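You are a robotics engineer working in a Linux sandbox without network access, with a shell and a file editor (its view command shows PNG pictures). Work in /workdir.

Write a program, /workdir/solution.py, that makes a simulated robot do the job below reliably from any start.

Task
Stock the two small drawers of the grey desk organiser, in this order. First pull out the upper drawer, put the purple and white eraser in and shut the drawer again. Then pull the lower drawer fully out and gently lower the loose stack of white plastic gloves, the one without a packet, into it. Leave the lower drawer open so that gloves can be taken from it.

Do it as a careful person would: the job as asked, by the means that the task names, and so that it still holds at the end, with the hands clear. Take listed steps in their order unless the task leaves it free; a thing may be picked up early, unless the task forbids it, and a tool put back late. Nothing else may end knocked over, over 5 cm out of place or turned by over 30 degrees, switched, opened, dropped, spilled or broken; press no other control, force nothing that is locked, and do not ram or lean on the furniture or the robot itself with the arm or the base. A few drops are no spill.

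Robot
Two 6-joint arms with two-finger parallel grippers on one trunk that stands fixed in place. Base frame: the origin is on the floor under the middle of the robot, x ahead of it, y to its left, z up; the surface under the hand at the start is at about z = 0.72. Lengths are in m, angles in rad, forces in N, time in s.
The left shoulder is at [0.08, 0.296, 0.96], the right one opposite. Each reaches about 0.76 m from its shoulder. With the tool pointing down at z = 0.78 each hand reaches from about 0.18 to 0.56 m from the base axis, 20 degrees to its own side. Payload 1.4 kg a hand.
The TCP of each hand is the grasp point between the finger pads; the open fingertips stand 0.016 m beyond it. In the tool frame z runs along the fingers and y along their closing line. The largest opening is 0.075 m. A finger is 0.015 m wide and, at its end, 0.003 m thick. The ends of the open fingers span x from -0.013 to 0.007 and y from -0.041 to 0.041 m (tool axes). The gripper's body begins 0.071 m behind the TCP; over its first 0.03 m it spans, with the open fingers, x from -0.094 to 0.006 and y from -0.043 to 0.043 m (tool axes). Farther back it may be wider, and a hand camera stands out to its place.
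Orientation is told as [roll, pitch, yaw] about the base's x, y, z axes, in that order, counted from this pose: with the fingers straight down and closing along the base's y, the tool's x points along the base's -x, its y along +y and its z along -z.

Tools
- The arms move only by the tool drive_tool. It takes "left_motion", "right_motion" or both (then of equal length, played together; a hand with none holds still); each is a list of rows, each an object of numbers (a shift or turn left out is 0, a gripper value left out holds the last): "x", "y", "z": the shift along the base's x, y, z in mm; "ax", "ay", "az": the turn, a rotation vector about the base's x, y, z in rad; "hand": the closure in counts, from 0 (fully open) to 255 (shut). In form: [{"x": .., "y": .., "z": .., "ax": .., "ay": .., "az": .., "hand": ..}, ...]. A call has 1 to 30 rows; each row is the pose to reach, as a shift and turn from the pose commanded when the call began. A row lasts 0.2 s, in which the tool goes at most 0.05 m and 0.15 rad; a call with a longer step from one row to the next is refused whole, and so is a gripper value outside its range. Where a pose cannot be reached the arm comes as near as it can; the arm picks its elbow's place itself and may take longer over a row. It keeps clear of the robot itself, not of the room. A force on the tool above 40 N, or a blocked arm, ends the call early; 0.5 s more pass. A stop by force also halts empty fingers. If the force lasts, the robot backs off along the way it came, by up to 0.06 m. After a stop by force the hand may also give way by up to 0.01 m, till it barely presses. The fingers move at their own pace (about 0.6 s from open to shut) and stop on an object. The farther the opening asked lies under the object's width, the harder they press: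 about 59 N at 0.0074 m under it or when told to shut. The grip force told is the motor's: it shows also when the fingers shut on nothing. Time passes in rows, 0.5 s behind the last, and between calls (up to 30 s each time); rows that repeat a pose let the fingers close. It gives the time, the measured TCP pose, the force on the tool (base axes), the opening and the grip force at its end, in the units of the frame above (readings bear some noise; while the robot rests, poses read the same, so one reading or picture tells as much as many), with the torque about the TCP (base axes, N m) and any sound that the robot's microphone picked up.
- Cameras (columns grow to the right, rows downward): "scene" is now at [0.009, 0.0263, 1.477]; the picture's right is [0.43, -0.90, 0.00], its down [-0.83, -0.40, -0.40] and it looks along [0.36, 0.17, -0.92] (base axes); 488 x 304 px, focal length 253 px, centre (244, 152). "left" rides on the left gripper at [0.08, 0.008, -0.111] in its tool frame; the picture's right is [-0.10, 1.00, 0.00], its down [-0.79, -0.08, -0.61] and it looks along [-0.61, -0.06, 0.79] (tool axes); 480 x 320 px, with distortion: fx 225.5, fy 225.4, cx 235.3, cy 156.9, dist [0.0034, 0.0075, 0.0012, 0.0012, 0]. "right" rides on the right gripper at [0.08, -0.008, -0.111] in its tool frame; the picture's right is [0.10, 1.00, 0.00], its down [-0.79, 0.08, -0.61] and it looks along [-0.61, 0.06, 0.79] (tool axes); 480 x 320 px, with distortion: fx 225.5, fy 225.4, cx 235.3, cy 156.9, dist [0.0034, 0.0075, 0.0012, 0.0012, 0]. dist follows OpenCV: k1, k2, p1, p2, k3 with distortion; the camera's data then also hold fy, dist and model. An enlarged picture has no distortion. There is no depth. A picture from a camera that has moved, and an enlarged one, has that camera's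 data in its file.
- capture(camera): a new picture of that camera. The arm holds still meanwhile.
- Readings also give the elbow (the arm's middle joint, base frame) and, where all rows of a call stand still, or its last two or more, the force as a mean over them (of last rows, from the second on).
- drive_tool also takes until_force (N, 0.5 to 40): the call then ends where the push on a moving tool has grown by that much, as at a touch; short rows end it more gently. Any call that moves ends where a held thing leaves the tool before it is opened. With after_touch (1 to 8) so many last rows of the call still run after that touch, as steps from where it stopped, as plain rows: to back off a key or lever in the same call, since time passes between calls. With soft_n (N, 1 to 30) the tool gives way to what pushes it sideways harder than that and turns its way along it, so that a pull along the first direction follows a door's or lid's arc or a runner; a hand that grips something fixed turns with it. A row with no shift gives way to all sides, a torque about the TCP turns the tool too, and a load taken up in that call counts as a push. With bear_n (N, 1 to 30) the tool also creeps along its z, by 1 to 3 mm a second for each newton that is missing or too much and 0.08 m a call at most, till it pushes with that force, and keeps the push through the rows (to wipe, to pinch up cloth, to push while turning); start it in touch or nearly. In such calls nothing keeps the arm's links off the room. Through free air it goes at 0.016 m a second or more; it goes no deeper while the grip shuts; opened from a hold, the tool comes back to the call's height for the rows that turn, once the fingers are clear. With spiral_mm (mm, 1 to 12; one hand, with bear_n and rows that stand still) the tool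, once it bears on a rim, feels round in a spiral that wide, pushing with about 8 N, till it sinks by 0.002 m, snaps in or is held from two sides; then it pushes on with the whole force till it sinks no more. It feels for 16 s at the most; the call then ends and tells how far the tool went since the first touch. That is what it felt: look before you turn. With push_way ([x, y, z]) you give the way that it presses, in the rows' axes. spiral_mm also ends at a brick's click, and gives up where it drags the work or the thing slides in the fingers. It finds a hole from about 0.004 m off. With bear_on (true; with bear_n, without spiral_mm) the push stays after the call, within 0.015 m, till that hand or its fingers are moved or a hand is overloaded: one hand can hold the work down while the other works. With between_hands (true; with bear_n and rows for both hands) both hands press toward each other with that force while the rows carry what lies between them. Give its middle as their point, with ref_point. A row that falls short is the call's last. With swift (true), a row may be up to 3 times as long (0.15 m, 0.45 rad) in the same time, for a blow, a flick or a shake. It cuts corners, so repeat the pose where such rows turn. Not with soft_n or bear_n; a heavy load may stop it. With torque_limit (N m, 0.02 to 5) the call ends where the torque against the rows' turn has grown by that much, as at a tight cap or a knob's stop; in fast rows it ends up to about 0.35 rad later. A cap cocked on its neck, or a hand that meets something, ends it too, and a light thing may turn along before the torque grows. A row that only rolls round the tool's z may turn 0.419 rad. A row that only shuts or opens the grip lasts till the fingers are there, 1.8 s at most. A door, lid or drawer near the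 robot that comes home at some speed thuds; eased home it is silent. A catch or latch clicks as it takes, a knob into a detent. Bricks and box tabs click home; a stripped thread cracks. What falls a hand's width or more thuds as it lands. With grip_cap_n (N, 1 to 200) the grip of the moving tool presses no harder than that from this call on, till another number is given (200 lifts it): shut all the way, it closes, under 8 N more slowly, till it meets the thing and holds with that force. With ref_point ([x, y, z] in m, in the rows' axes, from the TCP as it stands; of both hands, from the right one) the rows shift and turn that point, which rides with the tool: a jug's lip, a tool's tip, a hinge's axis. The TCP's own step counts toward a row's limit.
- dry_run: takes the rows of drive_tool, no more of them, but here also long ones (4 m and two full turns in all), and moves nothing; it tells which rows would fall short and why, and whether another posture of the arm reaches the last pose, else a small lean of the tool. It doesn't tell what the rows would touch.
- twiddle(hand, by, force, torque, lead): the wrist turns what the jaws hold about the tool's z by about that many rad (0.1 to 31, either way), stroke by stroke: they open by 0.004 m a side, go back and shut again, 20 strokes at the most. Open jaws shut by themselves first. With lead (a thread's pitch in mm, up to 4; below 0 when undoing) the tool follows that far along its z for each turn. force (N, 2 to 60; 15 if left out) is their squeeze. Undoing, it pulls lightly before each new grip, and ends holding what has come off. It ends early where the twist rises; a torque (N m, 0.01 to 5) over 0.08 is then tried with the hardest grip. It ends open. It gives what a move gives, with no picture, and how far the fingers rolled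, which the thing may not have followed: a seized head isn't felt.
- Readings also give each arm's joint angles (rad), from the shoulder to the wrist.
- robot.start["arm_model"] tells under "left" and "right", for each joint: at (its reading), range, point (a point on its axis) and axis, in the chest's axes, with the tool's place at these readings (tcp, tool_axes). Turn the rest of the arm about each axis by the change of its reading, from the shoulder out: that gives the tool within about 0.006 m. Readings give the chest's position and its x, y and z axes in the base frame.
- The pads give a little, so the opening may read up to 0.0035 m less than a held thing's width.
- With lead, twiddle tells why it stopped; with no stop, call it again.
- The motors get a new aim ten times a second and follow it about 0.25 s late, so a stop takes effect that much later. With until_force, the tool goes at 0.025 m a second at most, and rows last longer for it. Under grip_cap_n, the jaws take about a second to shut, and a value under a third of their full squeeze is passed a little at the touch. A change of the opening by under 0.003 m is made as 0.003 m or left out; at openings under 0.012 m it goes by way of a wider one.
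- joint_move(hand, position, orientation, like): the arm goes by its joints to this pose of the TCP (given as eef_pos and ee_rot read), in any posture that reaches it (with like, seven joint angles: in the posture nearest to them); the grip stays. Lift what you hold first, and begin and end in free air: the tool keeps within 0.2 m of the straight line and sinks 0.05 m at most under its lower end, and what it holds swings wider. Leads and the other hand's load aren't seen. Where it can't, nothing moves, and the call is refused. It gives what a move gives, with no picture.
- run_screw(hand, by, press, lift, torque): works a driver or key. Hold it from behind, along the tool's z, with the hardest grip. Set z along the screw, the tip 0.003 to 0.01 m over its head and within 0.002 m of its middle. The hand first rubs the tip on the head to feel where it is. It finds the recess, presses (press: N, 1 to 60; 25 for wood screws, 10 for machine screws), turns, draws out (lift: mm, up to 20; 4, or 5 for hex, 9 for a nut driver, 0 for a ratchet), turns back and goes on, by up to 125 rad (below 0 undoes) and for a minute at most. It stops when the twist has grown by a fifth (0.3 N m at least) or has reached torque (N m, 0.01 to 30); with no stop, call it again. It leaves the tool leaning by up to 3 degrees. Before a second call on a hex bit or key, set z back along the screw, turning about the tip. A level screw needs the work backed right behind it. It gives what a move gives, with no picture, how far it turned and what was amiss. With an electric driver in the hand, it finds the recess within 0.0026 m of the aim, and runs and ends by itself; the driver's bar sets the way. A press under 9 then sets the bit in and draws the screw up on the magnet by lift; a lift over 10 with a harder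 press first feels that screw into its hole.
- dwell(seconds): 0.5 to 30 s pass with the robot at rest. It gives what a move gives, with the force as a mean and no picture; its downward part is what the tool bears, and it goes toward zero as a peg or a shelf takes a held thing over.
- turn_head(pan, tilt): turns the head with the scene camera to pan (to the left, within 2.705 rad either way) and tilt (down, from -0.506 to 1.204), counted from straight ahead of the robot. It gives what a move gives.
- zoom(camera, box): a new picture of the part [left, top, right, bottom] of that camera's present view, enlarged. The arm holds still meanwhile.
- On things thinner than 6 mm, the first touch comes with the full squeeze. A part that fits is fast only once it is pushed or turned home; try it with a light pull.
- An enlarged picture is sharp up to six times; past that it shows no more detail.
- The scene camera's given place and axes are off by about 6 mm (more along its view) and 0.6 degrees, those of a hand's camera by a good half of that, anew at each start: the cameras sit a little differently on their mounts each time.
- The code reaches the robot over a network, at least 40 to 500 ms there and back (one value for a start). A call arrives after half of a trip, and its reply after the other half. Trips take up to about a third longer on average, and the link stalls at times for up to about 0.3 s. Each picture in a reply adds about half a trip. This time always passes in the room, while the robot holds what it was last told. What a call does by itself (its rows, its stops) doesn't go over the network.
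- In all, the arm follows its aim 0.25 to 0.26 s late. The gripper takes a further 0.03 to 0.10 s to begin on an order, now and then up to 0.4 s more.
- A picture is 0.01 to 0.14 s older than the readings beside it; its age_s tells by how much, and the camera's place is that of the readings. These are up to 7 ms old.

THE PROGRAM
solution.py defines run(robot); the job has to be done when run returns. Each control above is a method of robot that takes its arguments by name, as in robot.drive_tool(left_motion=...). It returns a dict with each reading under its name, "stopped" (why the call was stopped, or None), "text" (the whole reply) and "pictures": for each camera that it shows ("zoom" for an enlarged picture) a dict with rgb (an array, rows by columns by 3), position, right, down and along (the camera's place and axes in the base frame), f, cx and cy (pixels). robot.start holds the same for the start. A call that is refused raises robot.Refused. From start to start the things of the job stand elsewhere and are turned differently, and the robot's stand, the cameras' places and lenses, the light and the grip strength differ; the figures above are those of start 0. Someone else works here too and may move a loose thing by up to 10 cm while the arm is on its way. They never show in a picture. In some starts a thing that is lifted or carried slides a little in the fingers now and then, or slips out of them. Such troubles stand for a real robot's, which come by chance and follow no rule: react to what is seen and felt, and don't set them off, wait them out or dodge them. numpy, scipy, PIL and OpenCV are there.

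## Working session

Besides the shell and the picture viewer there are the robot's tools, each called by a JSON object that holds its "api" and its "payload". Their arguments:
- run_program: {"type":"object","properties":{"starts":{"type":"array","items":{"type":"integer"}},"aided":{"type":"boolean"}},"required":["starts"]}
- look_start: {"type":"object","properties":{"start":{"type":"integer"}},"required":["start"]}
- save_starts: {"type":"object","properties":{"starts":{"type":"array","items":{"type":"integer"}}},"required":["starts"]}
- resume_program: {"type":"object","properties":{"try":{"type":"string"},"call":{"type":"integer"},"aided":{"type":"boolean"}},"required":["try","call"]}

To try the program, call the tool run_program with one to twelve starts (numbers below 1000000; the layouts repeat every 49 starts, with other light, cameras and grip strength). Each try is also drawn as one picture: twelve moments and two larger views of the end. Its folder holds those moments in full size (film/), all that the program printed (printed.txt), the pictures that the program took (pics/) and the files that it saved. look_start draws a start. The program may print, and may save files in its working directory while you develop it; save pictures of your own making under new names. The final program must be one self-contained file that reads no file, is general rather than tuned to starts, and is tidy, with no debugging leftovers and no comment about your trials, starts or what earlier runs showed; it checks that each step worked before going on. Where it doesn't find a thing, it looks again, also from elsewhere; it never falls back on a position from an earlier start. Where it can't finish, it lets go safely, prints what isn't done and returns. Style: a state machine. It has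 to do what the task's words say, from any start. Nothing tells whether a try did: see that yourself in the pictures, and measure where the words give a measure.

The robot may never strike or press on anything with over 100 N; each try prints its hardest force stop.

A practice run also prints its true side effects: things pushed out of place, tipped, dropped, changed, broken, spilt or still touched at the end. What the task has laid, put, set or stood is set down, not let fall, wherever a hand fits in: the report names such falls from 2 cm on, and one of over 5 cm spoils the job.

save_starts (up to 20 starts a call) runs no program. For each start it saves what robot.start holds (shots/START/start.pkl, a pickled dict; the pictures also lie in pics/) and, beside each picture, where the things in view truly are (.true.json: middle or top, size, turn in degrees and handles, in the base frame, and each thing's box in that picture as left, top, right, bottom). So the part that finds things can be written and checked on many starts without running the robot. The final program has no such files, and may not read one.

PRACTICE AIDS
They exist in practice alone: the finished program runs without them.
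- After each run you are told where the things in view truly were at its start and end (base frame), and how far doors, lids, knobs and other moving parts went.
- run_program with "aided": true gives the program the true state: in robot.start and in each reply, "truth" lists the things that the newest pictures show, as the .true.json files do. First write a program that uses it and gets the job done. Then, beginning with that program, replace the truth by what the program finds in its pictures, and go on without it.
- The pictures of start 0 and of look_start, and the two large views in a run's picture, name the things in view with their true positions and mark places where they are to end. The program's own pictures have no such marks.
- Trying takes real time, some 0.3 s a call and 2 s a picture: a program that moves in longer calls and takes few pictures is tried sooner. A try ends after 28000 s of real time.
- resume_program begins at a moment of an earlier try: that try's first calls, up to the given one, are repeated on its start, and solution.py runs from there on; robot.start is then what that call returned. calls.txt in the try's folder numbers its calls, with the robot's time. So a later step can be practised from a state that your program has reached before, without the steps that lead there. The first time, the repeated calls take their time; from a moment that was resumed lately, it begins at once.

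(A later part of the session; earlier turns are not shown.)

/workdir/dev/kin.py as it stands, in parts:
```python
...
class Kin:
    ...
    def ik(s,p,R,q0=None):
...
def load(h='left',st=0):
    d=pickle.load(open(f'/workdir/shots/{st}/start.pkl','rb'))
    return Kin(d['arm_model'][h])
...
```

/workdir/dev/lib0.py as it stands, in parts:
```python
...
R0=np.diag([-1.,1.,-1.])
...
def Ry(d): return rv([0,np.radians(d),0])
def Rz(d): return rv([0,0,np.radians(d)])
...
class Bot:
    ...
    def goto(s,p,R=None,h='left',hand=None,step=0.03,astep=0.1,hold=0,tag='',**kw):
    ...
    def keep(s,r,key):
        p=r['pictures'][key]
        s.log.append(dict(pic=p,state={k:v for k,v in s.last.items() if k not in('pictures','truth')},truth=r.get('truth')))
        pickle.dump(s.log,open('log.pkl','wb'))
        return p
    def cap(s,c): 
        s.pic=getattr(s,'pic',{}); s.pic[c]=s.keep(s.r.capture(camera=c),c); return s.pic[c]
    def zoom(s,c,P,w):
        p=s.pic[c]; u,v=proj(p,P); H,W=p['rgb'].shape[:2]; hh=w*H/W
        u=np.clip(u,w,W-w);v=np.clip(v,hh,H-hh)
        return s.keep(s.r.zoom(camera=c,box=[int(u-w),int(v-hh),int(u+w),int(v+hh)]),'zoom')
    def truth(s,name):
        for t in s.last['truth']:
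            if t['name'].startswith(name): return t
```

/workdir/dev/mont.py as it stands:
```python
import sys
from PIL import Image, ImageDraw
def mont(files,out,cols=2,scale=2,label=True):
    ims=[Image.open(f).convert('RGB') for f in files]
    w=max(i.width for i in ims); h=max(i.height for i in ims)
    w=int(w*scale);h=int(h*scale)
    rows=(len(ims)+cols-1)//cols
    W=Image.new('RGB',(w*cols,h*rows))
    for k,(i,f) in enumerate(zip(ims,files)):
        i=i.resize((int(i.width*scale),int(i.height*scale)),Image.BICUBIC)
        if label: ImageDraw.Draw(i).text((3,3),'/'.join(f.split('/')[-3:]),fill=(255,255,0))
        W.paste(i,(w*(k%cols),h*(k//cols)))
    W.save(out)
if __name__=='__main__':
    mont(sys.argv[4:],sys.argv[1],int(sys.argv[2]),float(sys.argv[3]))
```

```bash
cd /workdir; cat > dev/an2.py <<'E'
import sys; sys.path.insert(0,'/workdir/dev')
from kin import *
from lib0 import Rx,Ry,Rz
np.set_printoptions(precision=2,suppress=True,linewidth=160)
k=load()
for roll in (-90,90):
  for th in (10,20,30):
    R=Ry(-(90-th))@Rz(roll)@R0
    print('roll',roll,'pitch',th,'tool x',R[:,0])
    for hx,hy in ((0.554,0.138),(0.554,0.238),(0.654,0.138)):
        for hz in (0.82,0.769):
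            s=''
            for d in (-0.0,0.05,0.1,0.15):
                q,e=k.ik(np.array([hx-d,hy,hz])-0.016*R[:,2],R,[0,0.5,0,2.3,-0.5,1.57,np.radians(roll)])
                s+=' | %s %s'%(q[[0,1,3,4,5,6]],'X' if e>1e-4 else ' ')
            print(hx,hy,hz,s)
E
python3 dev/an2.py
```

```text
roll -90 pitch 10 tool x [-0.  1. -0.]
0.554 0.138 0.82  | [ 0.58  0.97  2.15 -1.34  2.14 -1.46]   | [ 0.66  0.93  2.33 -1.47  2.22 -1.44]   | [ 0.77  0.89  2.48 -1.54  2.33 -1.39] X | [ 0.9   0.84  2.61 -1.54  2.46 -1.3 ] X
0.554 0.138 0.769  | [ 0.58  1.16  2.05 -1.44  2.14 -1.46]   | [ 0.66  1.12  2.22 -1.54  2.23 -1.42] X | [ 0.77  1.07  2.37 -1.54  2.35 -1.34] X | [ 0.91  1.03  2.49 -1.54  2.49 -1.24] X
0.554 0.238 0.82  | [ 0.32  0.94  2.34 -1.52  1.89 -1.51]   | [ 0.39  0.84  2.52 -1.54  1.96 -1.47] X | [ 0.48  0.74  2.69 -1.54  2.06 -1.41] X | [ 0.61  0.67  2.84 -1.54  2.2  -1.32] X
0.554 0.238 0.769  | [ 0.33  1.1   2.23 -1.54  1.91 -1.49] X | [ 0.4   1.01  2.41 -1.54  1.99 -1.44] X | [ 0.5   0.93  2.58 -1.54  2.11 -1.36] X | [ 0.64  0.89  2.71 -1.54  2.27 -1.25] X
0.654 0.138 0.82  | [ 0.46  1.1   1.72 -1.05  2.02 -1.48]   | [ 0.51  1.02  1.95 -1.2   2.08 -1.47]   | [ 0.58  0.97  2.15 -1.34  2.14 -1.46]   | [ 0.66  0.93  2.33 -1.47  2.22 -1.44]  
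0.654 0.138 0.769  | [ 0.46  1.27  1.62 -1.13  2.02 -1.48]   | [ 0.51  1.2   1.86 -1.29  2.08 -1.47]   | [ 0.58  1.16  2.05 -1.44  2.14 -1.46]   | [ 0.66  1.12  2.22 -1.54  2.23 -1.42] X
roll -90 pitch 20 tool x [-0.  1. -0.]
0.554 0.138 0.82  | [ 0.57  0.81  2.15 -0.98  2.1  -1.36]   | [ 0.65  0.75  2.33 -1.08  2.17 -1.32]   | [ 0.75  0.7   2.49 -1.16  2.26 -1.26]   | [ 0.87  0.65  2.63 -1.2   2.37 -1.18]  
0.554 0.138 0.769  | [ 0.57  1.    2.09 -1.11  2.1  -1.36]   | [ 0.65  0.96  2.27 -1.23  2.17 -1.32]   | [ 0.75  0.94  2.43 -1.33  2.26 -1.26]   | [ 0.87  0.93  2.56 -1.4   2.37 -1.18]  
0.554 0.238 0.82  | [ 0.32  0.76  2.35 -1.17  1.87 -1.46]   | [ 0.37  0.71  2.55 -1.32  1.92 -1.44]   | [ 0.44  0.7   2.73 -1.48  1.99 -1.41]   | [ 0.56  0.66  2.89 -1.54  2.09 -1.34] X
0.554 0.238 0.769  | [ 0.32  0.98  2.28 -1.32  1.87 -1.46]   | [ 0.37  0.97  2.47 -1.49  1.92 -1.44]   | [ 0.45  0.91  2.63 -1.54  2.   -1.38] X | [ 0.58  0.86  2.78 -1.54  2.13 -1.28] X
0.654 0.138 0.82  | [ 0.45  0.99  1.7  -0.74  1.99 -1.41]   | [ 0.5   0.89  1.94 -0.87  2.04 -1.38]   | [ 0.57  0.81  2.15 -0.98  2.1  -1.36]   | [ 0.65  0.75  2.33 -1.08  2.17 -1.32]  
0.654 0.138 0.769  | [ 0.45  1.15  1.64 -0.83  1.99 -1.41]   | [ 0.5   1.06  1.88 -0.98  2.04 -1.38]   | [ 0.57  1.    2.09 -1.11  2.1  -1.36]   | [ 0.65  0.96  2.27 -1.23  2.17 -1.32]  
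roll -90 pitch 30 tool x [-0.  1. -0.]
0.554 0.138 0.82  | [ 0.55  0.71  2.08 -0.62  2.04 -1.27]   | [ 0.62  0.61  2.27 -0.7   2.1  -1.23]   | [ 0.72  0.53  2.44 -0.75  2.18 -1.16]   | [ 0.84  0.46  2.58 -0.76  2.27 -1.07]  
0.554 0.138 0.769  | [ 0.55  0.88  2.05 -0.77  2.04 -1.27]   | [ 0.62  0.81  2.24 -0.87  2.1  -1.23]   | [ 0.72  0.76  2.41 -0.95  2.18 -1.16]   | [ 0.84  0.72  2.55 -0.99  2.27 -1.07]  
0.554 0.238 0.82  | [ 0.31  0.63  2.28 -0.79  1.83 -1.41]   | [ 0.35  0.54  2.49 -0.91  1.88 -1.39]   | [ 0.42  0.46  2.68 -1.01  1.93 -1.35]   | [ 0.52  0.41  2.86 -1.11  2.01 -1.29]  
0.554 0.238 0.769  | [ 0.31  0.83  2.25 -0.96  1.83 -1.41]   | [ 0.35  0.78  2.46 -1.11  1.88 -1.39]   | [ 0.42  0.76  2.64 -1.27  1.93 -1.35]   | [ 0.52  0.78  2.81 -1.44  2.01 -1.29]  
0.654 0.138 0.82  | [ 0.44  0.93  1.61 -0.4   1.95 -1.34]   | [ 0.49  0.81  1.86 -0.52  1.99 -1.31]   | [ 0.55  0.71  2.08 -0.62  2.04 -1.27]   | [ 0.62  0.61  2.27 -0.7   2.1  -1.23]  
0.654 0.138 0.769  | [ 0.44  1.07  1.58 -0.51  1.95 -1.34]   | [ 0.49  0.96  1.84 -0.65  1.99 -1.31]   | [ 0.55  0.88  2.05 -0.77  2.04 -1.27]   | [ 0.62  0.81  2.24 -0.87  2.1  -1.23]  
roll 90 pitch 10 tool x [-0. -1. -0.]
0.554 0.138 0.82  | [ 0.36  0.94  2.32 -1.51  1.92  1.64]   | [ 0.42  0.85  2.51 -1.54  1.99  1.67] X | [ 0.52  0.75  2.68 -1.54  2.1   1.72] X | [ 0.67  0.68  2.84 -1.54  2.26  1.81] X
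0.554 0.138 0.769  | [ 0.36  1.11  2.22 -1.54  1.93  1.65] X | [ 0.43  1.01  2.41 -1.54  2.01  1.69] X | [ 0.54  0.93  2.58 -1.54  2.14  1.77] X | [ 0.72  0.9   2.72 -1.54  2.34  1.9 ] X
0.554 0.238 0.82  | [ 0.06  0.9   2.41 -1.54  1.63  1.58] X | [ 0.07  0.78  2.6  -1.54  1.63  1.58] X | [ 0.08  0.65  2.79 -1.54  1.65  1.58] X | [ 0.12  0.52  2.98 -1.54  1.69  1.59] X
0.554 0.238 0.769  | [ 0.05  1.06  2.31 -1.54  1.62  1.58] X | [ 0.06  0.94  2.5  -1.54  1.63  1.58] X | [ 0.08  0.83  2.69 -1.54  1.65  1.58] X | [ 0.13  0.72  2.88 -1.54  1.7   1.6 ] X
0.654 0.138 0.82  | [ 0.28  1.05  1.89 -1.18  1.84  1.62]   | [ 0.31  0.98  2.12 -1.34  1.88  1.63]   | [ 0.36  0.94  2.32 -1.51  1.92  1.64]   | [ 0.42  0.85  2.51 -1.54  1.99  1.67] X
0.654 0.138 0.769  | [ 0.28  1.22  1.79 -1.26  1.84  1.62]   | [ 0.31  1.17  2.02 -1.44  1.88  1.63]   | [ 0.36  1.11  2.22 -1.54  1.93  1.65] X | [ 0.43  1.01  2.41 -1.54  2.01  1.69] X
roll 90 pitch 20 tool x [-0. -1. -0.]
0.554 0.138 0.82  | [ 0.35  0.76  2.33 -1.15  1.9   1.7 ]   | [ 0.41  0.72  2.53 -1.29  1.95  1.72]   | [ 0.49  0.7   2.71 -1.44  2.03  1.75]   | [ 0.6   0.67  2.87 -1.54  2.14  1.81] X
0.554 0.138 0.769  | [ 0.35  0.98  2.26 -1.3   1.9   1.7 ]   | [ 0.41  0.96  2.45 -1.47  1.95  1.72]   | [ 0.49  0.92  2.62 -1.54  2.04  1.77] X | [ 0.63  0.87  2.77 -1.54  2.17  1.87] X
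0.554 0.238 0.82  | [ 0.06  0.75  2.42 -1.24  1.62  1.59]   | [ 0.07  0.71  2.62 -1.42  1.63  1.59]   | [ 0.08  0.67  2.81 -1.54  1.65  1.6 ] X | [ 0.11  0.55  2.99 -1.54  1.67  1.61] X
0.554 0.238 0.769  | [ 0.06  0.97  2.35 -1.4   1.62  1.59]   | [ 0.07  0.94  2.54 -1.54  1.63  1.59] X | [ 0.08  0.84  2.72 -1.54  1.64  1.6 ] X | [ 0.11  0.74  2.89 -1.54  1.68  1.61] X
0.654 0.138 0.82  | [ 0.27  0.92  1.87 -0.87  1.83  1.67]   | [ 0.31  0.83  2.11 -1.01  1.86  1.68]   | [ 0.35  0.76  2.33 -1.15  1.9   1.7 ]   | [ 0.41  0.72  2.53 -1.29  1.95  1.72]  
0.654 0.138 0.769  | [ 0.27  1.09  1.81 -0.97  1.83  1.67]   | [ 0.31  1.02  2.05 -1.14  1.86  1.68]   | [ 0.35  0.98  2.26 -1.3   1.9   1.7 ]   | [ 0.41  0.96  2.45 -1.47  1.95  1.72]  
roll 90 pitch 30 tool x [-0. -1. -0.]
0.554 0.138 0.82  | [ 0.34  0.63  2.27 -0.78  1.86  1.74]   | [ 0.39  0.54  2.47 -0.89  1.91  1.77]   | [ 0.46  0.47  2.66 -0.99  1.97  1.82]   | [ 0.56  0.41  2.84 -1.07  2.05  1.88]  
0.554 0.138 0.769  | [ 0.34  0.83  2.24 -0.94  1.86  1.74]   | [ 0.39  0.78  2.44 -1.09  1.91  1.77]   | [ 0.46  0.75  2.62 -1.23  1.97  1.82]   | [ 0.56  0.77  2.79 -1.39  2.05  1.88]  
0.554 0.238 0.82  | [ 0.05  0.6   2.36 -0.86  1.62  1.6 ]   | [ 0.06  0.52  2.57 -0.99  1.63  1.6 ]   | [ 0.08  0.45  2.78 -1.14  1.64  1.61]   | [ 0.1   0.43  2.98 -1.31  1.65  1.62]  
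0.554 0.238 0.769  | [ 0.05  0.81  2.33 -1.04  1.62  1.6 ]   | [ 0.06  0.77  2.54 -1.21  1.63  1.6 ]   | [ 0.08  0.78  2.73 -1.42  1.64  1.61]   | [ 0.1   0.77  2.91 -1.54  1.66  1.62] X
0.654 0.138 0.82  | [ 0.26  0.85  1.79 -0.53  1.8   1.71]   | [ 0.3   0.73  2.04 -0.66  1.83  1.72]   | [ 0.34  0.63  2.27 -0.78  1.86  1.74]   | [ 0.39  0.54  2.47 -0.89  1.91  1.77]  
0.654 0.138 0.769  | [ 0.26  1.    1.76 -0.65  1.8   1.71]   | [ 0.3   0.9   2.01 -0.8   1.83  1.72]   | [ 0.34  0.83  2.24 -0.94  1.86  1.74]   | [ 0.39  0.78  2.44 -1.09  1.91  1.77]  
```

```bash
cd /workdir; P=runs/006_start0/pics; python3 dev/mont.py tmp/a.png 1 3 $P/022_zoom.png runs/005_start0/pics/001_zoom.png
```

```text
(no output)
```

View /workdir/tmp/a.png

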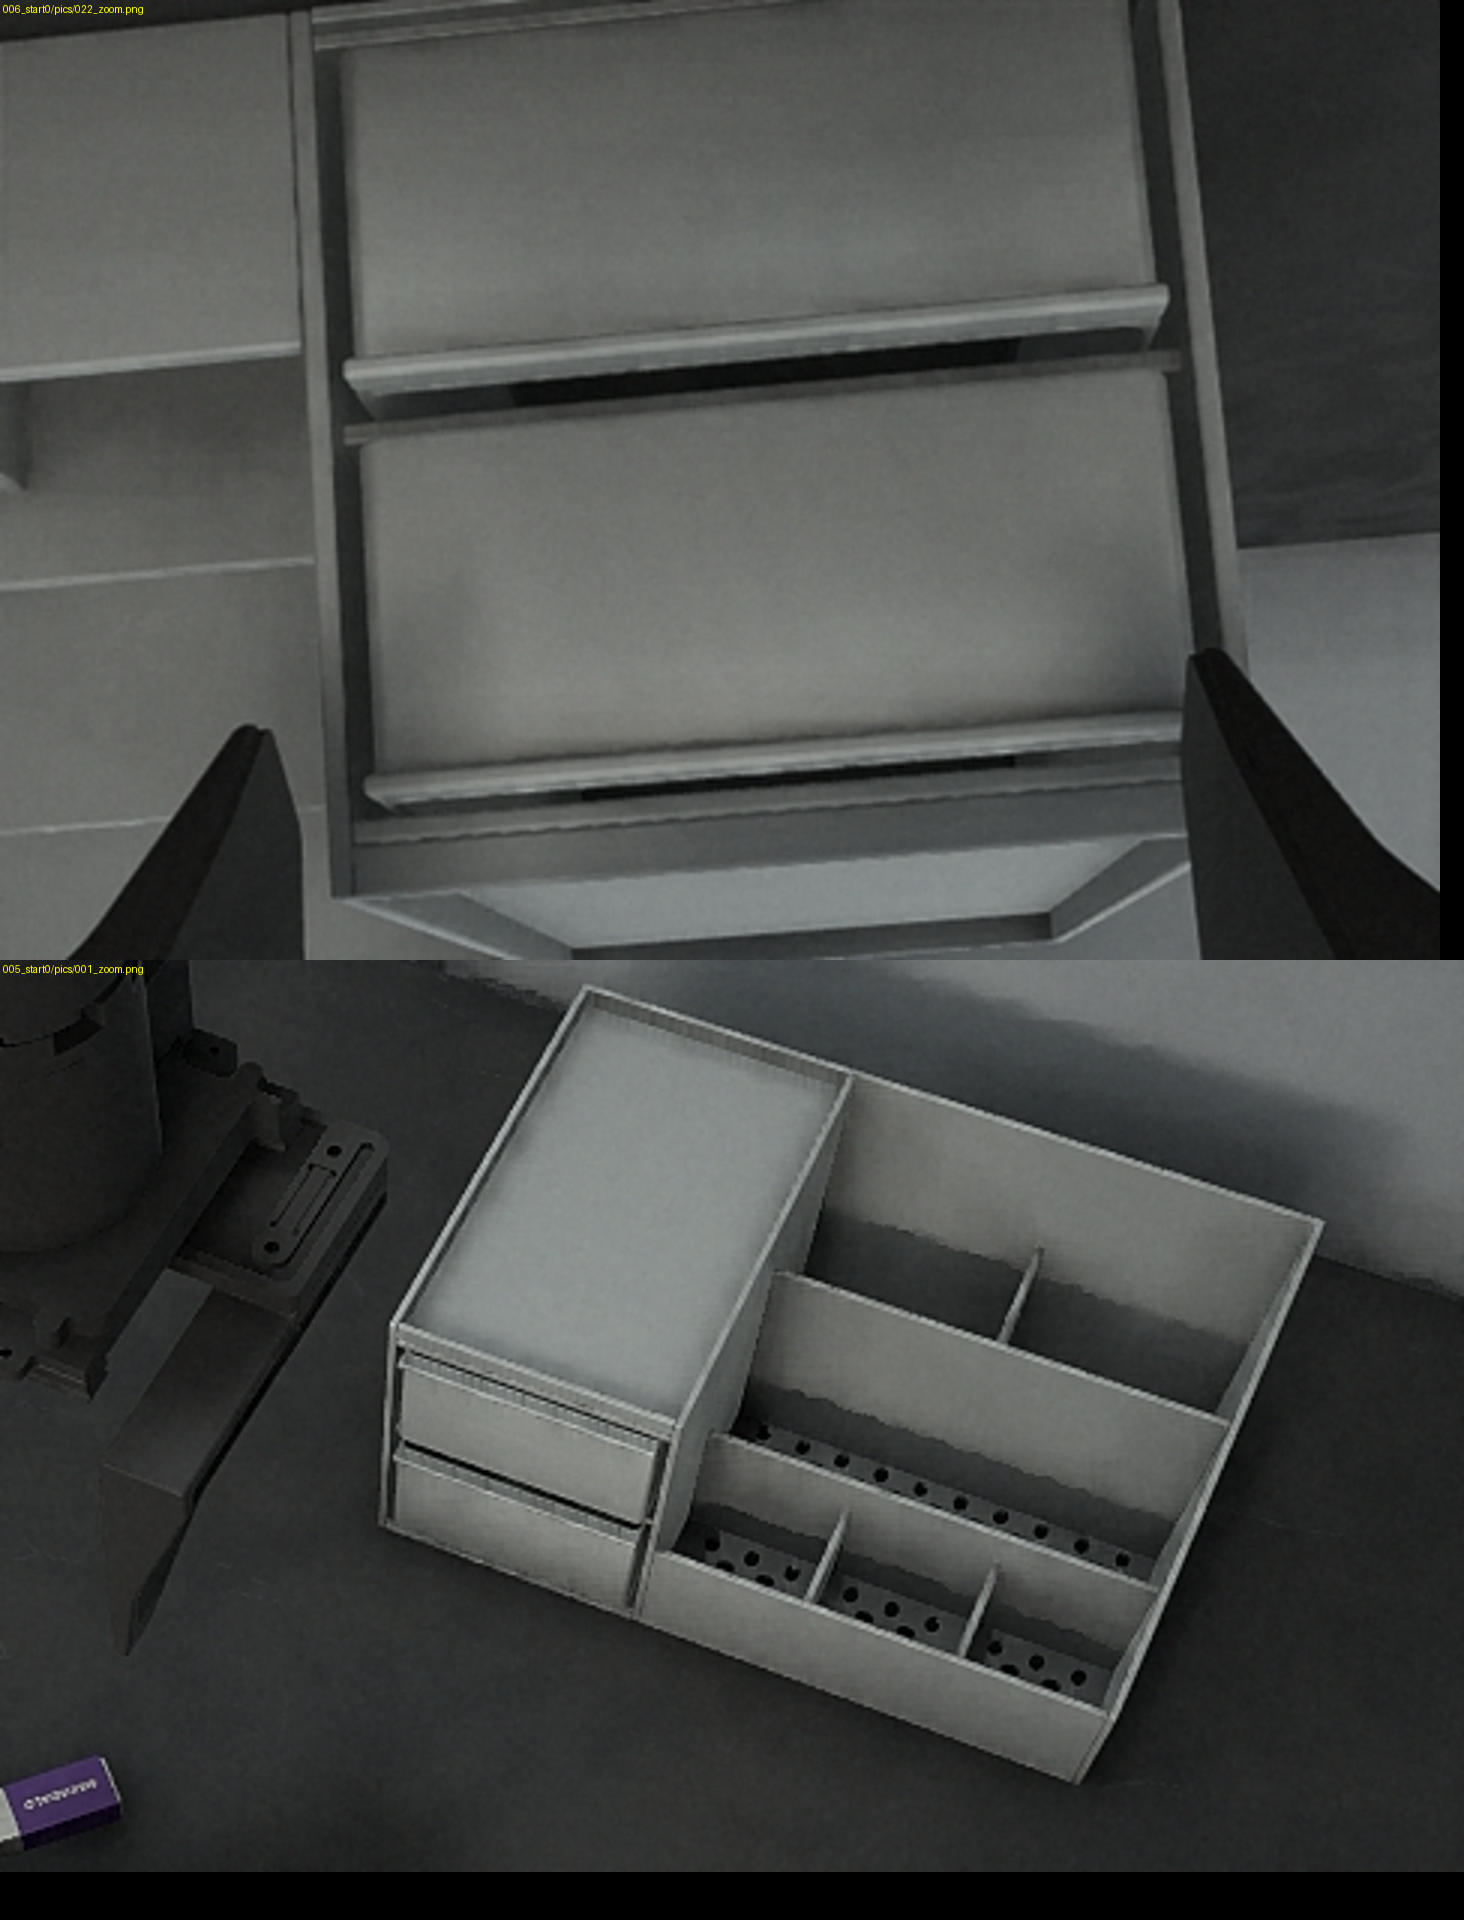

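```bash
cd /workdir; cat > dev/an3.py <<'E'
import json,numpy as np,cv2
from scipy.optimize import least_squares
from scipy.spatial.transform import Rotation as Rot
np.set_printoptions(precision=1,suppress=True,linewidth=160)
O=np.array([0.558,0.188,0.72])
def cam(f):
    j=json.load(open(f)); R=np.array([j['right'],j['down'],j['along']]).T
    return j,R,np.array(j['position'])-O
def pnp(j,R,t,P,uv):
    def f(x):
        RR=Rot.from_rotvec(x[:3]).as_matrix()@R; c=(P-t-x[3:])@RR
        return (np.c_[j['cx']+j['f']*c[:,0]/c[:,2],j['cy']+j['f']*c[:,1]/c[:,2]]-uv).ravel()
    r=least_squares(f,np.zeros(6)); print('res',r.fun,'rot',np.degrees(r.x[:3]),'t',r.x[3:]*1000)
    return Rot.from_rotvec(r.x[:3]).as_matrix()@R,t+r.x[3:]
def back(j,R,t,uv,ax,val):
    d=R@np.array([(uv[0]-j['cx'])/j['f'],(uv[1]-j['cy'])/j['f'],1]); return (t+d*(val-t[ax])/d[ax])*1000
j,R,t=cam('runs/005_start0/pics/001_zoom.json')
c=lambda u,v:((u)/3,(v-960)/3)
P=np.array([[0,.055,0],[0,.055,.113],[.184,.055,.113],[.184,-.231,.113],[0,-.231,0]])
R,t=pnp(j,R,t,P,np.array([c(380,1523),c(390,1324),c(585,985),c(1325,1222),c(1079,1784)]))
for n,uv,ax,v in [('col front right top',(677,1423),0,0),('col back right top',(853,1073),0,.184),('col front right bot',(636,1619),0,0),('bin front top right',(1114,1720),0,0),('bin front top left',(655,1553),0,0),
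  ('div1 right',(1163,1593),1,-.231),('div2 right',(1234,1427),1,-.231),('div1 left',(712,1434),1,-.055),('div2 left',(775,1272),1,-.055),
  ('tray back left',(597,1006),0,.182),('lipU left',(397,1362),0,-.007),('lipU right',(652,1458),0,-.007),('lipL left',(393,1456),0,-.007),('lipL right',(634,1546),0,-.007)]:
    print(n,back(j,R,t,c(*uv),ax,v))
j,R,t=cam('runs/006_start0/pics/022_zoom.json')
j2,R2,t2=cam('runs/006_start0/pics/021_left.json')
print(j,j2)
E
python3 dev/an3.py; P=runs/006_start0/pics; python3 dev/mont.py tmp/a.png 1 3.5 $P/021_left.png
```

```text
res [ 0.1  0.9  0.2 -0.3  0.4 -0.3 -0.2 -0.5 -0.5  0.3] rot [ 0.8 -0.7 -0.5] t [-2.1 -2.   0.1]
col front right top [  0.  -52.8 113.6]
col back right top [184.  -52.6 111.5]
col front right bot [  0.  -53.5   1.1]
bin front top right [   0.  -230.9   43.4]
bin front top left [  0.  -55.2  43.1]
div1 right [  60.3 -231.    44.2]
div2 right [ 119.3 -231.    71.7]
div1 left [ 58.9 -55.   45.6]
div2 left [108.2 -55.   82.8]
tray back left [182.   49.  106.7]
lipU left [ -7.   49.1 103.1]
lipU right [ -7.  -48.2 100.7]
lipL left [-7.  48.6 52.9]
lipL right [ -7.  -48.3  51.8]
{'position': [0.3555, 0.1886, 0.8576], 'right': [0.0237, 0.9981, 0.0573], 'down': [0.1519, -0.0602, 0.9866], 'along': [0.9881, -0.0146, -0.153], 'f': 600.6, 'cx': 243.7, 'cy': 292.9, 'age_s': 0.043} {'position': [0.3554, 0.1886, 0.8576], 'right': [0.0237, 0.9981, 0.0574], 'down': [0.1521, -0.0603, 0.9865], 'along': [0.988, -0.0146, -0.1532], 'f': 225.5, 'cx': 235.3, 'cy': 156.9, 'fy': 225.4, 'dist': [0.0034, 0.0075, 0.0012, 0.0012, 0], 'model': 'radial', 'age_s': 0.038}
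```

View /workdir/tmp/a.png

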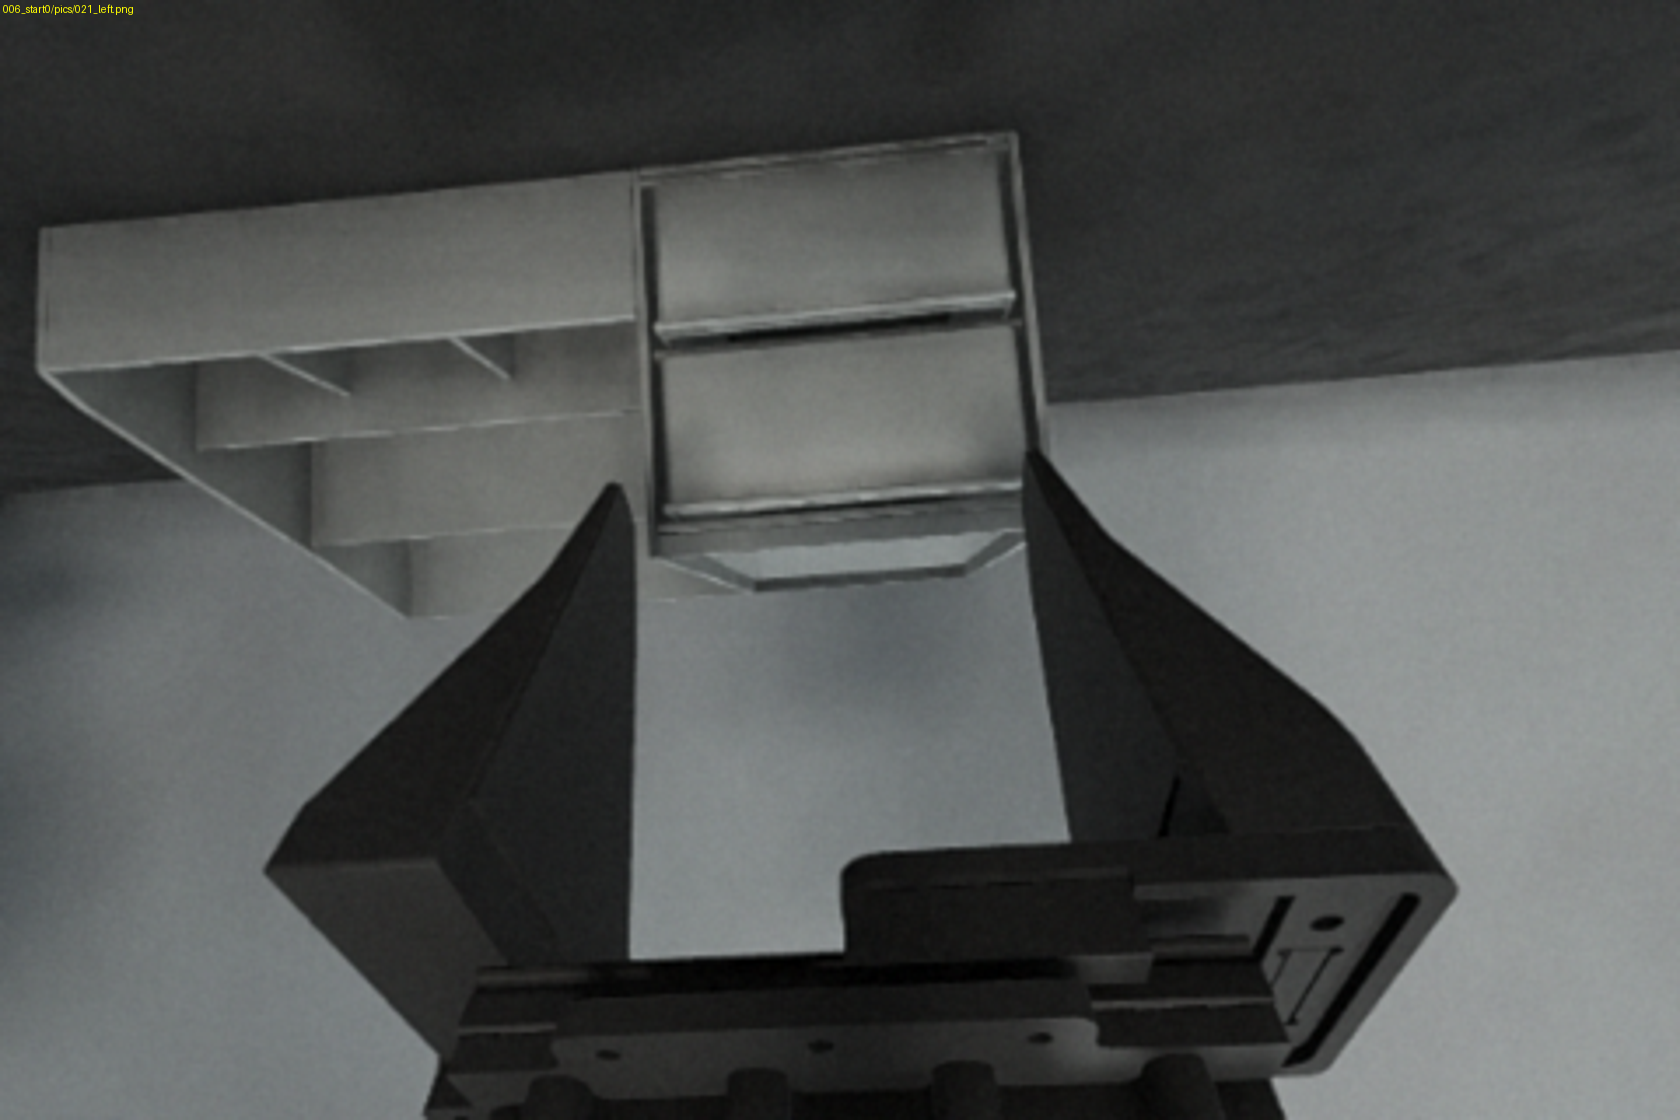

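```bash
cd /workdir; P=runs/006_start0/pics; python3 dev/mont.py tmp/a.png 2 2 $P/004_left.png $P/005_zoom.png $P/013_left.png $P/014_zoom.png $P/015_zoom.png $P/023_zoom.png
```

```text
(no output)
```

View /workdir/tmp/a.png

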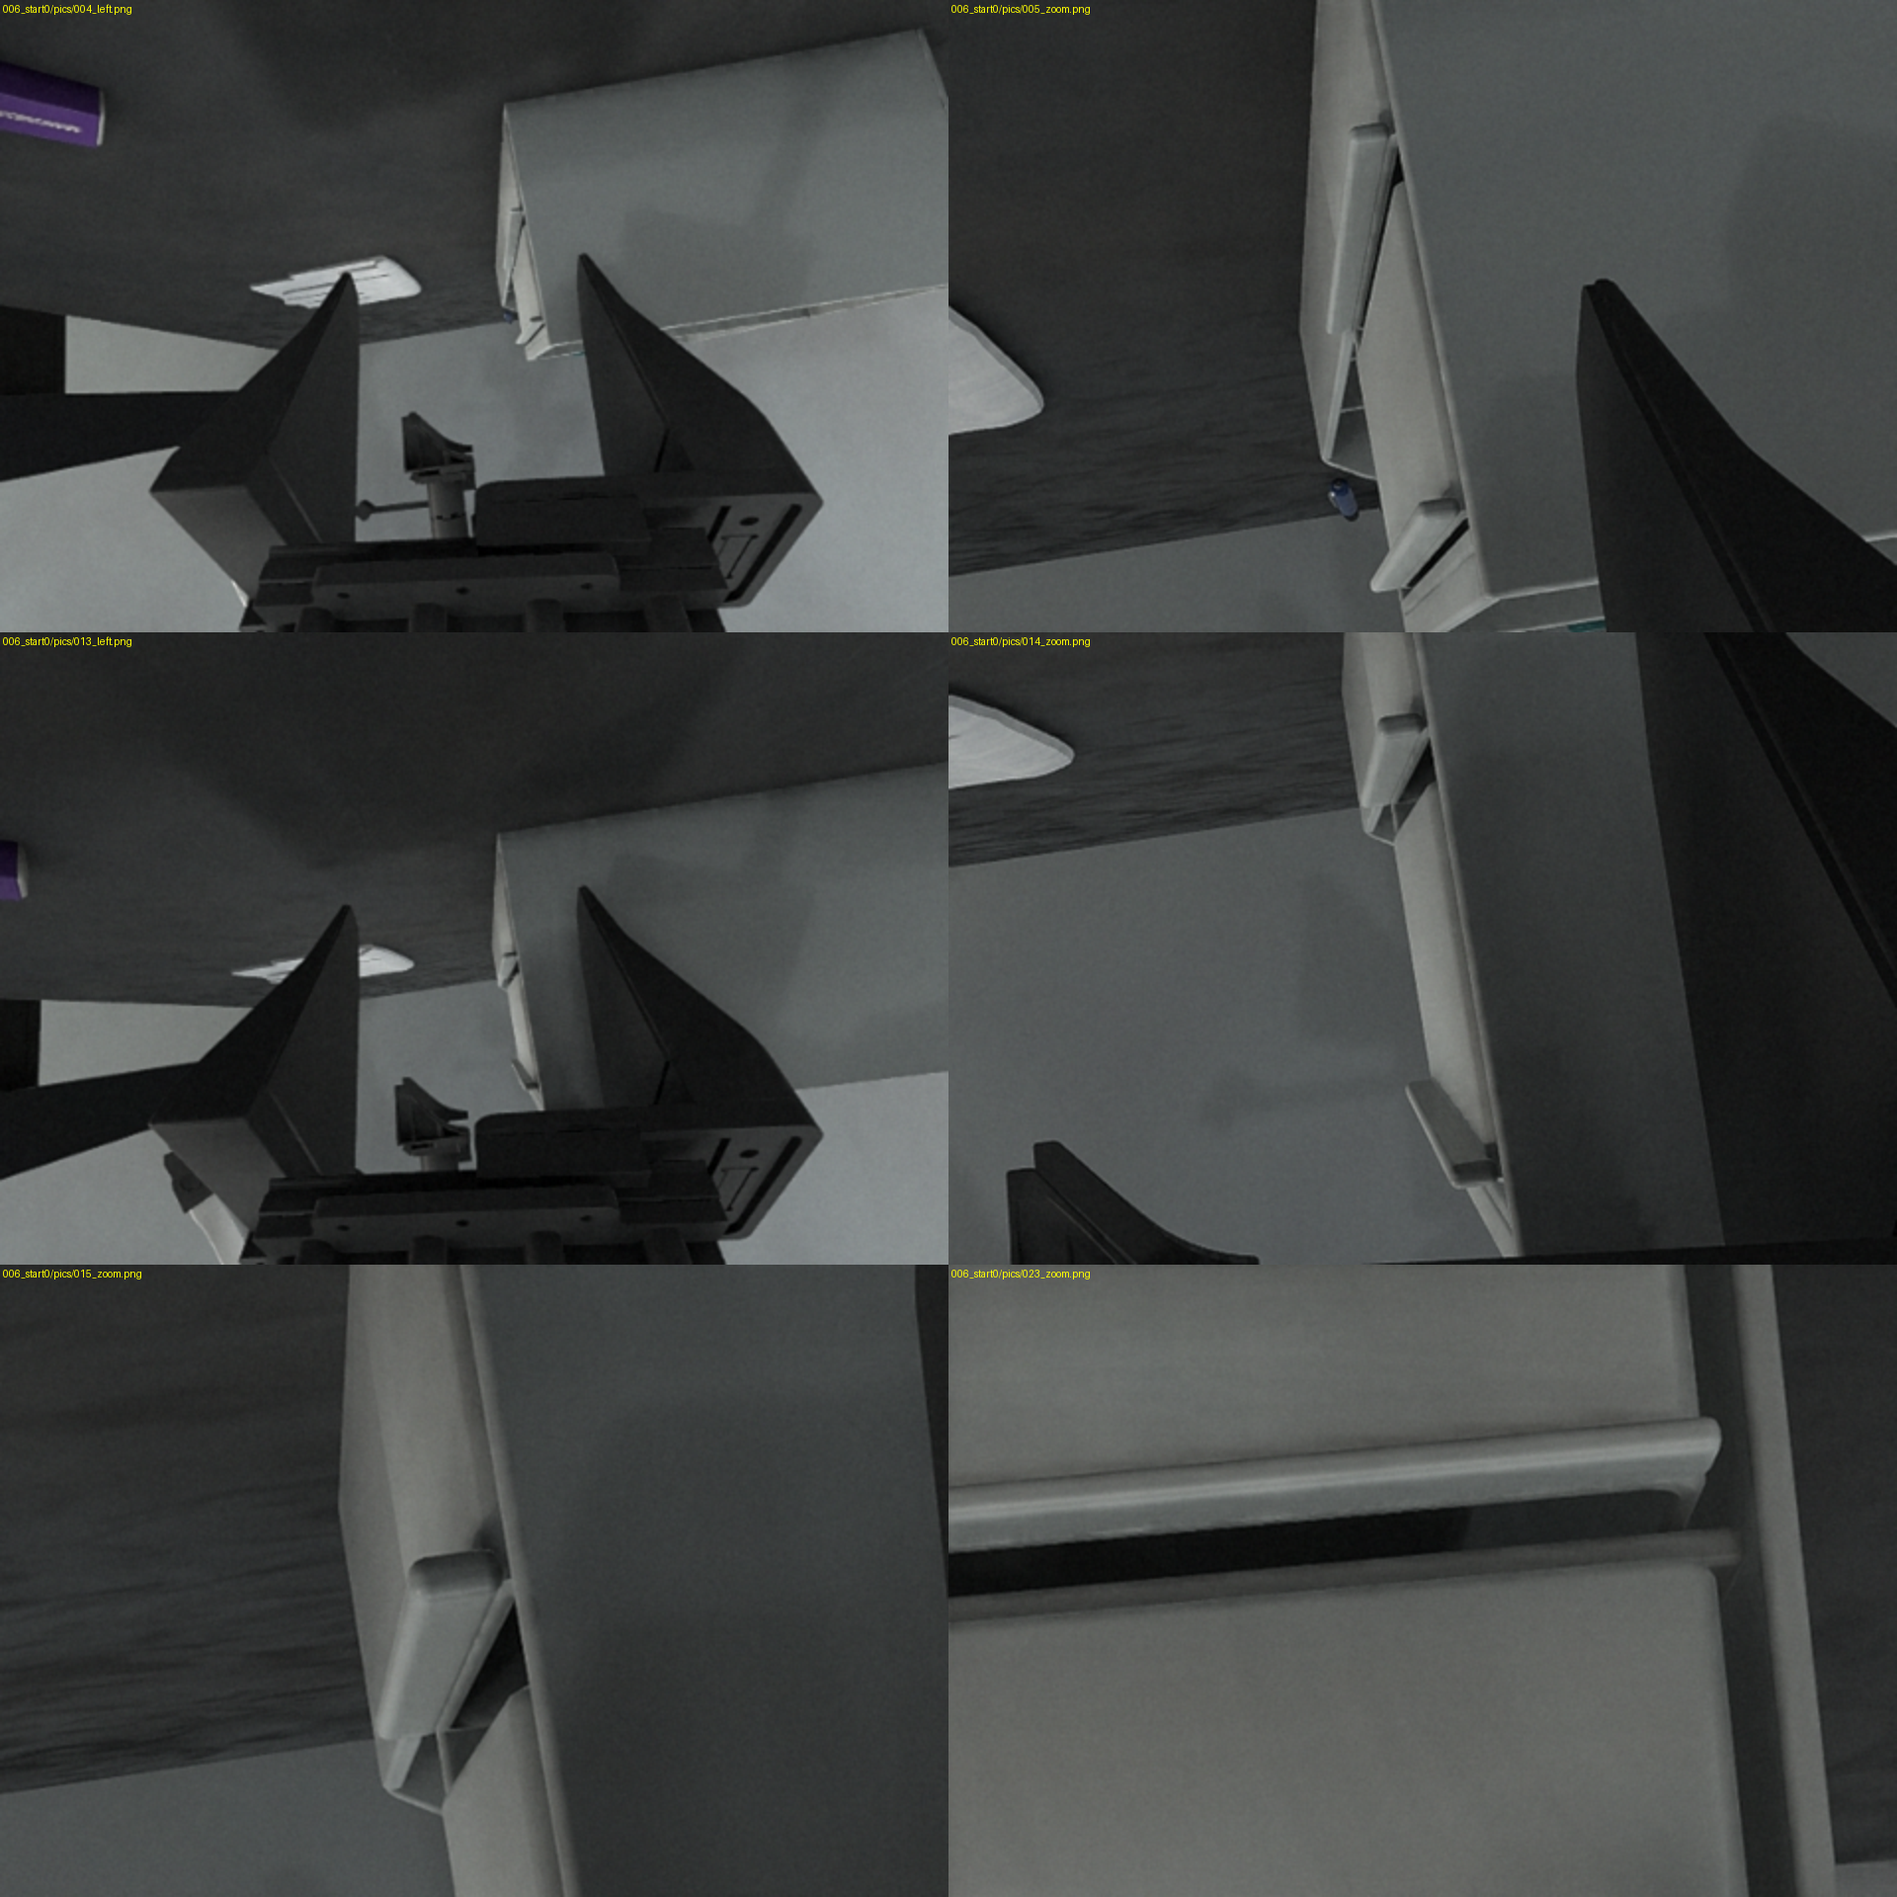

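```bash
cd /workdir; cat > dev/an4.py <<'E'
exec(open('dev/an3.py').read().split("j,R,t=cam('runs/005")[0])
def conv(uv,ja,jb): return ((uv[0]-ja['cx'])/ja['f']*jb['f']+jb['cx'],(uv[1]-ja['cy'])/ja['f']*jb['f']+jb['cy'])
def und(uv,j):
    K=np.array([[j['f'],0,j['cx']],[0,j['fy'],j['cy']],[0,0,1]])
    n=cv2.undistortPoints(np.array([[uv]],float),K,np.array(j['dist'],float))[0,0]
    return (n[0]*j['f']+j['cx'],n[1]*j['f']+j['cy'])
D='runs/006_start0/pics/'
j,R,t=cam(D+'021_left.json'); jz,_,_=cam(D+'022_zoom.json'); j3,_,_=cam(D+'023_zoom.json')
a=lambda u,v:und((u/3.5,v/3.5),j)
z=lambda u,v:conv((u/3,v/3),jz,j)
z3=lambda u,v:conv(((u-960)/2,(v-1280)/2),j3,j)
P=np.array([[0,.055,0],[0,-.231,0],[0,-.231,.043],[.184,-.231,.113],[0,-.053,.113],[0,-.053,0]])
R,t=pnp(j,R,t,P,np.array([a(1016,132),a(41,228),a(39,372),a(410,617),z(332,898),z(290,11)]))
for n,uv,ax,v in [('post in',z(313,10),0,0),('post in top',z(355,895),0,0),('post out L',z(1240,548),0,0),('post in L',z(1215,548),0,0),
 ('dL side R',z(346,200),0,0),('dL side L',z(1138,150),0,0),('dU side R',z(367,600),0,0),('dU side L',z(1180,550),0,0),('dL bot',z(500,40),0,0),('floor',z(500,22),0,0),('dU bot',z(700,411),0,0),('shelf bot',z(700,395),0,.004),
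 ('lipL bot R',z(345,361),0,-.007),('lipL bot L',z(1168,285),0,-.007),('lipL rear',z(700,367),0,.002),('lipU bot R',z(366,777),0,-.007),('lipU rear',z(700,783),0,.002),('rail bot',z(700,794),0,0),('rail mid',z(700,818),0,0),('rail top',z(700,871),0,0),
 ('bin top',z(150,369),0,0),('div1',z(150,578),0,.06),('div2',z(150,818),0,.117)]:
    print(n,back(j,R,t,uv,ax,v))
j,R,t=cam(D+'004_left.json'); jz,_,_=cam(D+'005_zoom.json')
a=lambda u,v:und((u/2,v/2),j)
z=lambda u,v:conv(((u-960)/2,v/2),jz,j)
P=np.array([[0,.055,0],[.184,.055,0],[0,.055,.113],[0,-.231,0],[0,-.231,.043],[0,-.053,.113]])
R,t=pnp(j,R,t,P,np.array([a(511,105),a(933,30),z(1507,604),z(1315,335),z(1338,464),a(533,364)]))
for n,uv,ax,v in [('lipL front bot',z(1365,130),1,.049),('lipL rear bot',z(1402,124),1,.049),('lipL front top',z(1369,153),1,.049),('lipL far front top',z(1343,337),1,-.049),('lipL far rear top',z(1368,337),1,-.049),('lipU front bot',z(1436,510),1,.049),('lipU rear bot',z(1472,504),1,.049),('lipU far front top',z(1388,600),1,-.049),('dU bot',z(1411,189),1,.048)]:
    print(n,back(j,R,t,uv,ax,v))
E
python3 dev/an4.py
```

```text
res [-1.  -0.5  0.2  0.1 -0.4 -0.9  0.4  0.1  0.4  1.   0.5  0.2] rot [ 0.5 -2.8 -2.5] t [-7.8  5.5 -2.2]
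post in [  0.  -50.6  -0.1]
post in top [  0.  -50.6 111.9]
post out L [ 0.  56.8 78.8]
post in L [ 0.  54.  78.6]
dL side R [  0.  -47.6  25.3]
dL side L [ 0.  49.5 28.7]
dU side R [  0.  -47.4  76.1]
dU side L [ 0.  49.9 78.4]
dL bot [  0.  -27.2   6.4]
floor [  0.  -27.1   4.1]
dU bot [ 0.  -5.5 56.3]
shelf bot [ 4.  -5.6 52.8]
lipL bot R [ -7.  -46.9  48.9]
lipL bot L [-7.  50.  48.9]
lipL rear [ 2.  -5.3 50. ]
lipU bot R [ -7.  -46.8  99. ]
lipU rear [  2.   -8.7 101.3]
rail bot [  0.   -8.7 103. ]
rail mid [  0.   -8.9 105.8]
rail top [  0.   -9.3 112.1]
bin top [  0.  -73.1  44.6]
div1 [ 60.  -97.   52.7]
div2 [ 117.  -120.4   81.3]
res [ 0.3 -0.4 -0.3  0.  -0.3  0.2  0.1 -0.5 -0.   0.1  0.5  0.6] rot [ 0.7 -4.6 -1.3] t [2.3 4.7 2.2]
lipL front bot [-5.8 49.  48.8]
lipL rear bot [-0.9 49.  48.8]
lipL front top [-5.8 49.  52. ]
lipL far front top [ -5.7 -49.   50.3]
lipL far rear top [ -1.  -49.   51.1]
lipU front bot [-5.4 49.  99.6]
lipU rear bot [-0.8 49.  99.6]
lipU far front top [ -5.7 -49.  101.7]
dU bot [-1.2 48.  57.4]
```

```bash
cd /workdir; cat >> dev/lib0.py <<'E'
    def box(s,c,box):
        return s.keep(s.r.zoom(camera=c,box=[int(v) for v in box]),'zoom')
    def tag(s,t): s.log[-1]['tag']=t; pickle.dump(s.log,open('log.pkl','wb'))
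E
cat > dev/e3.py <<'E'
def run(robot):
    b=Bot(robot); b.show=lambda *a:None
    pickle.dump({k:v for k,v in robot.start.items()},open('start.pkl','wb'))
    H=np.array(b.truth('upper')['handles'][0])
    b.goto([0.27,-0.28,1.01],R0,h='right',step=0.045)
    b.goto([0.2,0.55,1.02],Rz(55)@R0,step=0.045)
    b.last=robot.turn_head(pan=0.35,tilt=1.0); print(b.last['pictures'].keys())
    b.cap('scene'); b.tag('survey')
    b.zoom('scene',[0.5,0.22,0.72],140); b.tag('survey_z')
    b.zoom('scene',H+[0.07,-0.08,-0.04],75); b.tag('org_z')
    b.goto(H+[-0.15,0,0.13],Ry(-35)@R0,step=0.045)
    b.cap('left'); b.tag('over')
    b.box('left',[120,60,360,220]); b.tag('over_z')
    R=Ry(-70)@Rz(-90)@R0
    tip=lambda d,z:H+[-d,0,z]-0.016*R[:,2]
    b.goto(tip(0.05,0.03),Ry(10)@R)
    b.goto(tip(0.05,0),R)
    b.cap('left'); b.tag('U50'); b.box('left',[120,60,360,220]); b.tag('U50_z')
    b.goto(tip(0.02,0),R,hand=190)
    b.box('left',[0,0,480,320]); b.tag('U20'); b.box('left',[90,20,390,220]); b.tag('U20_z')
    b.goto(tip(0.02,-0.051),R)
    b.box('left',[0,0,480,320]); b.tag('L20'); b.box('left',[90,20,390,220]); b.tag('L20_z')
    b.goto(tip(0.07,0.03),Ry(10)@R)
    for i,(d,R) in enumerate([([-0.13,0,0.03],Ry(-20)@R0),([-0.1,0.08,0.03],Ry(-25)@Rz(-45)@R0),([-0.15,-0.15,0.0],Ry(-25)@R0),([-0.25,0.05,0.0],R0),([-0.15,0,0.03],Ry(-30)@Rz(-90)@R0)]):
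        b.goto(H+d,R,hand=0,step=0.045); b.box('left',[0,0,480,320]); b.tag('V%d'%i)
E
cat dev/lib0.py dev/e3.py > solution.py
```

```text
(no output)
```

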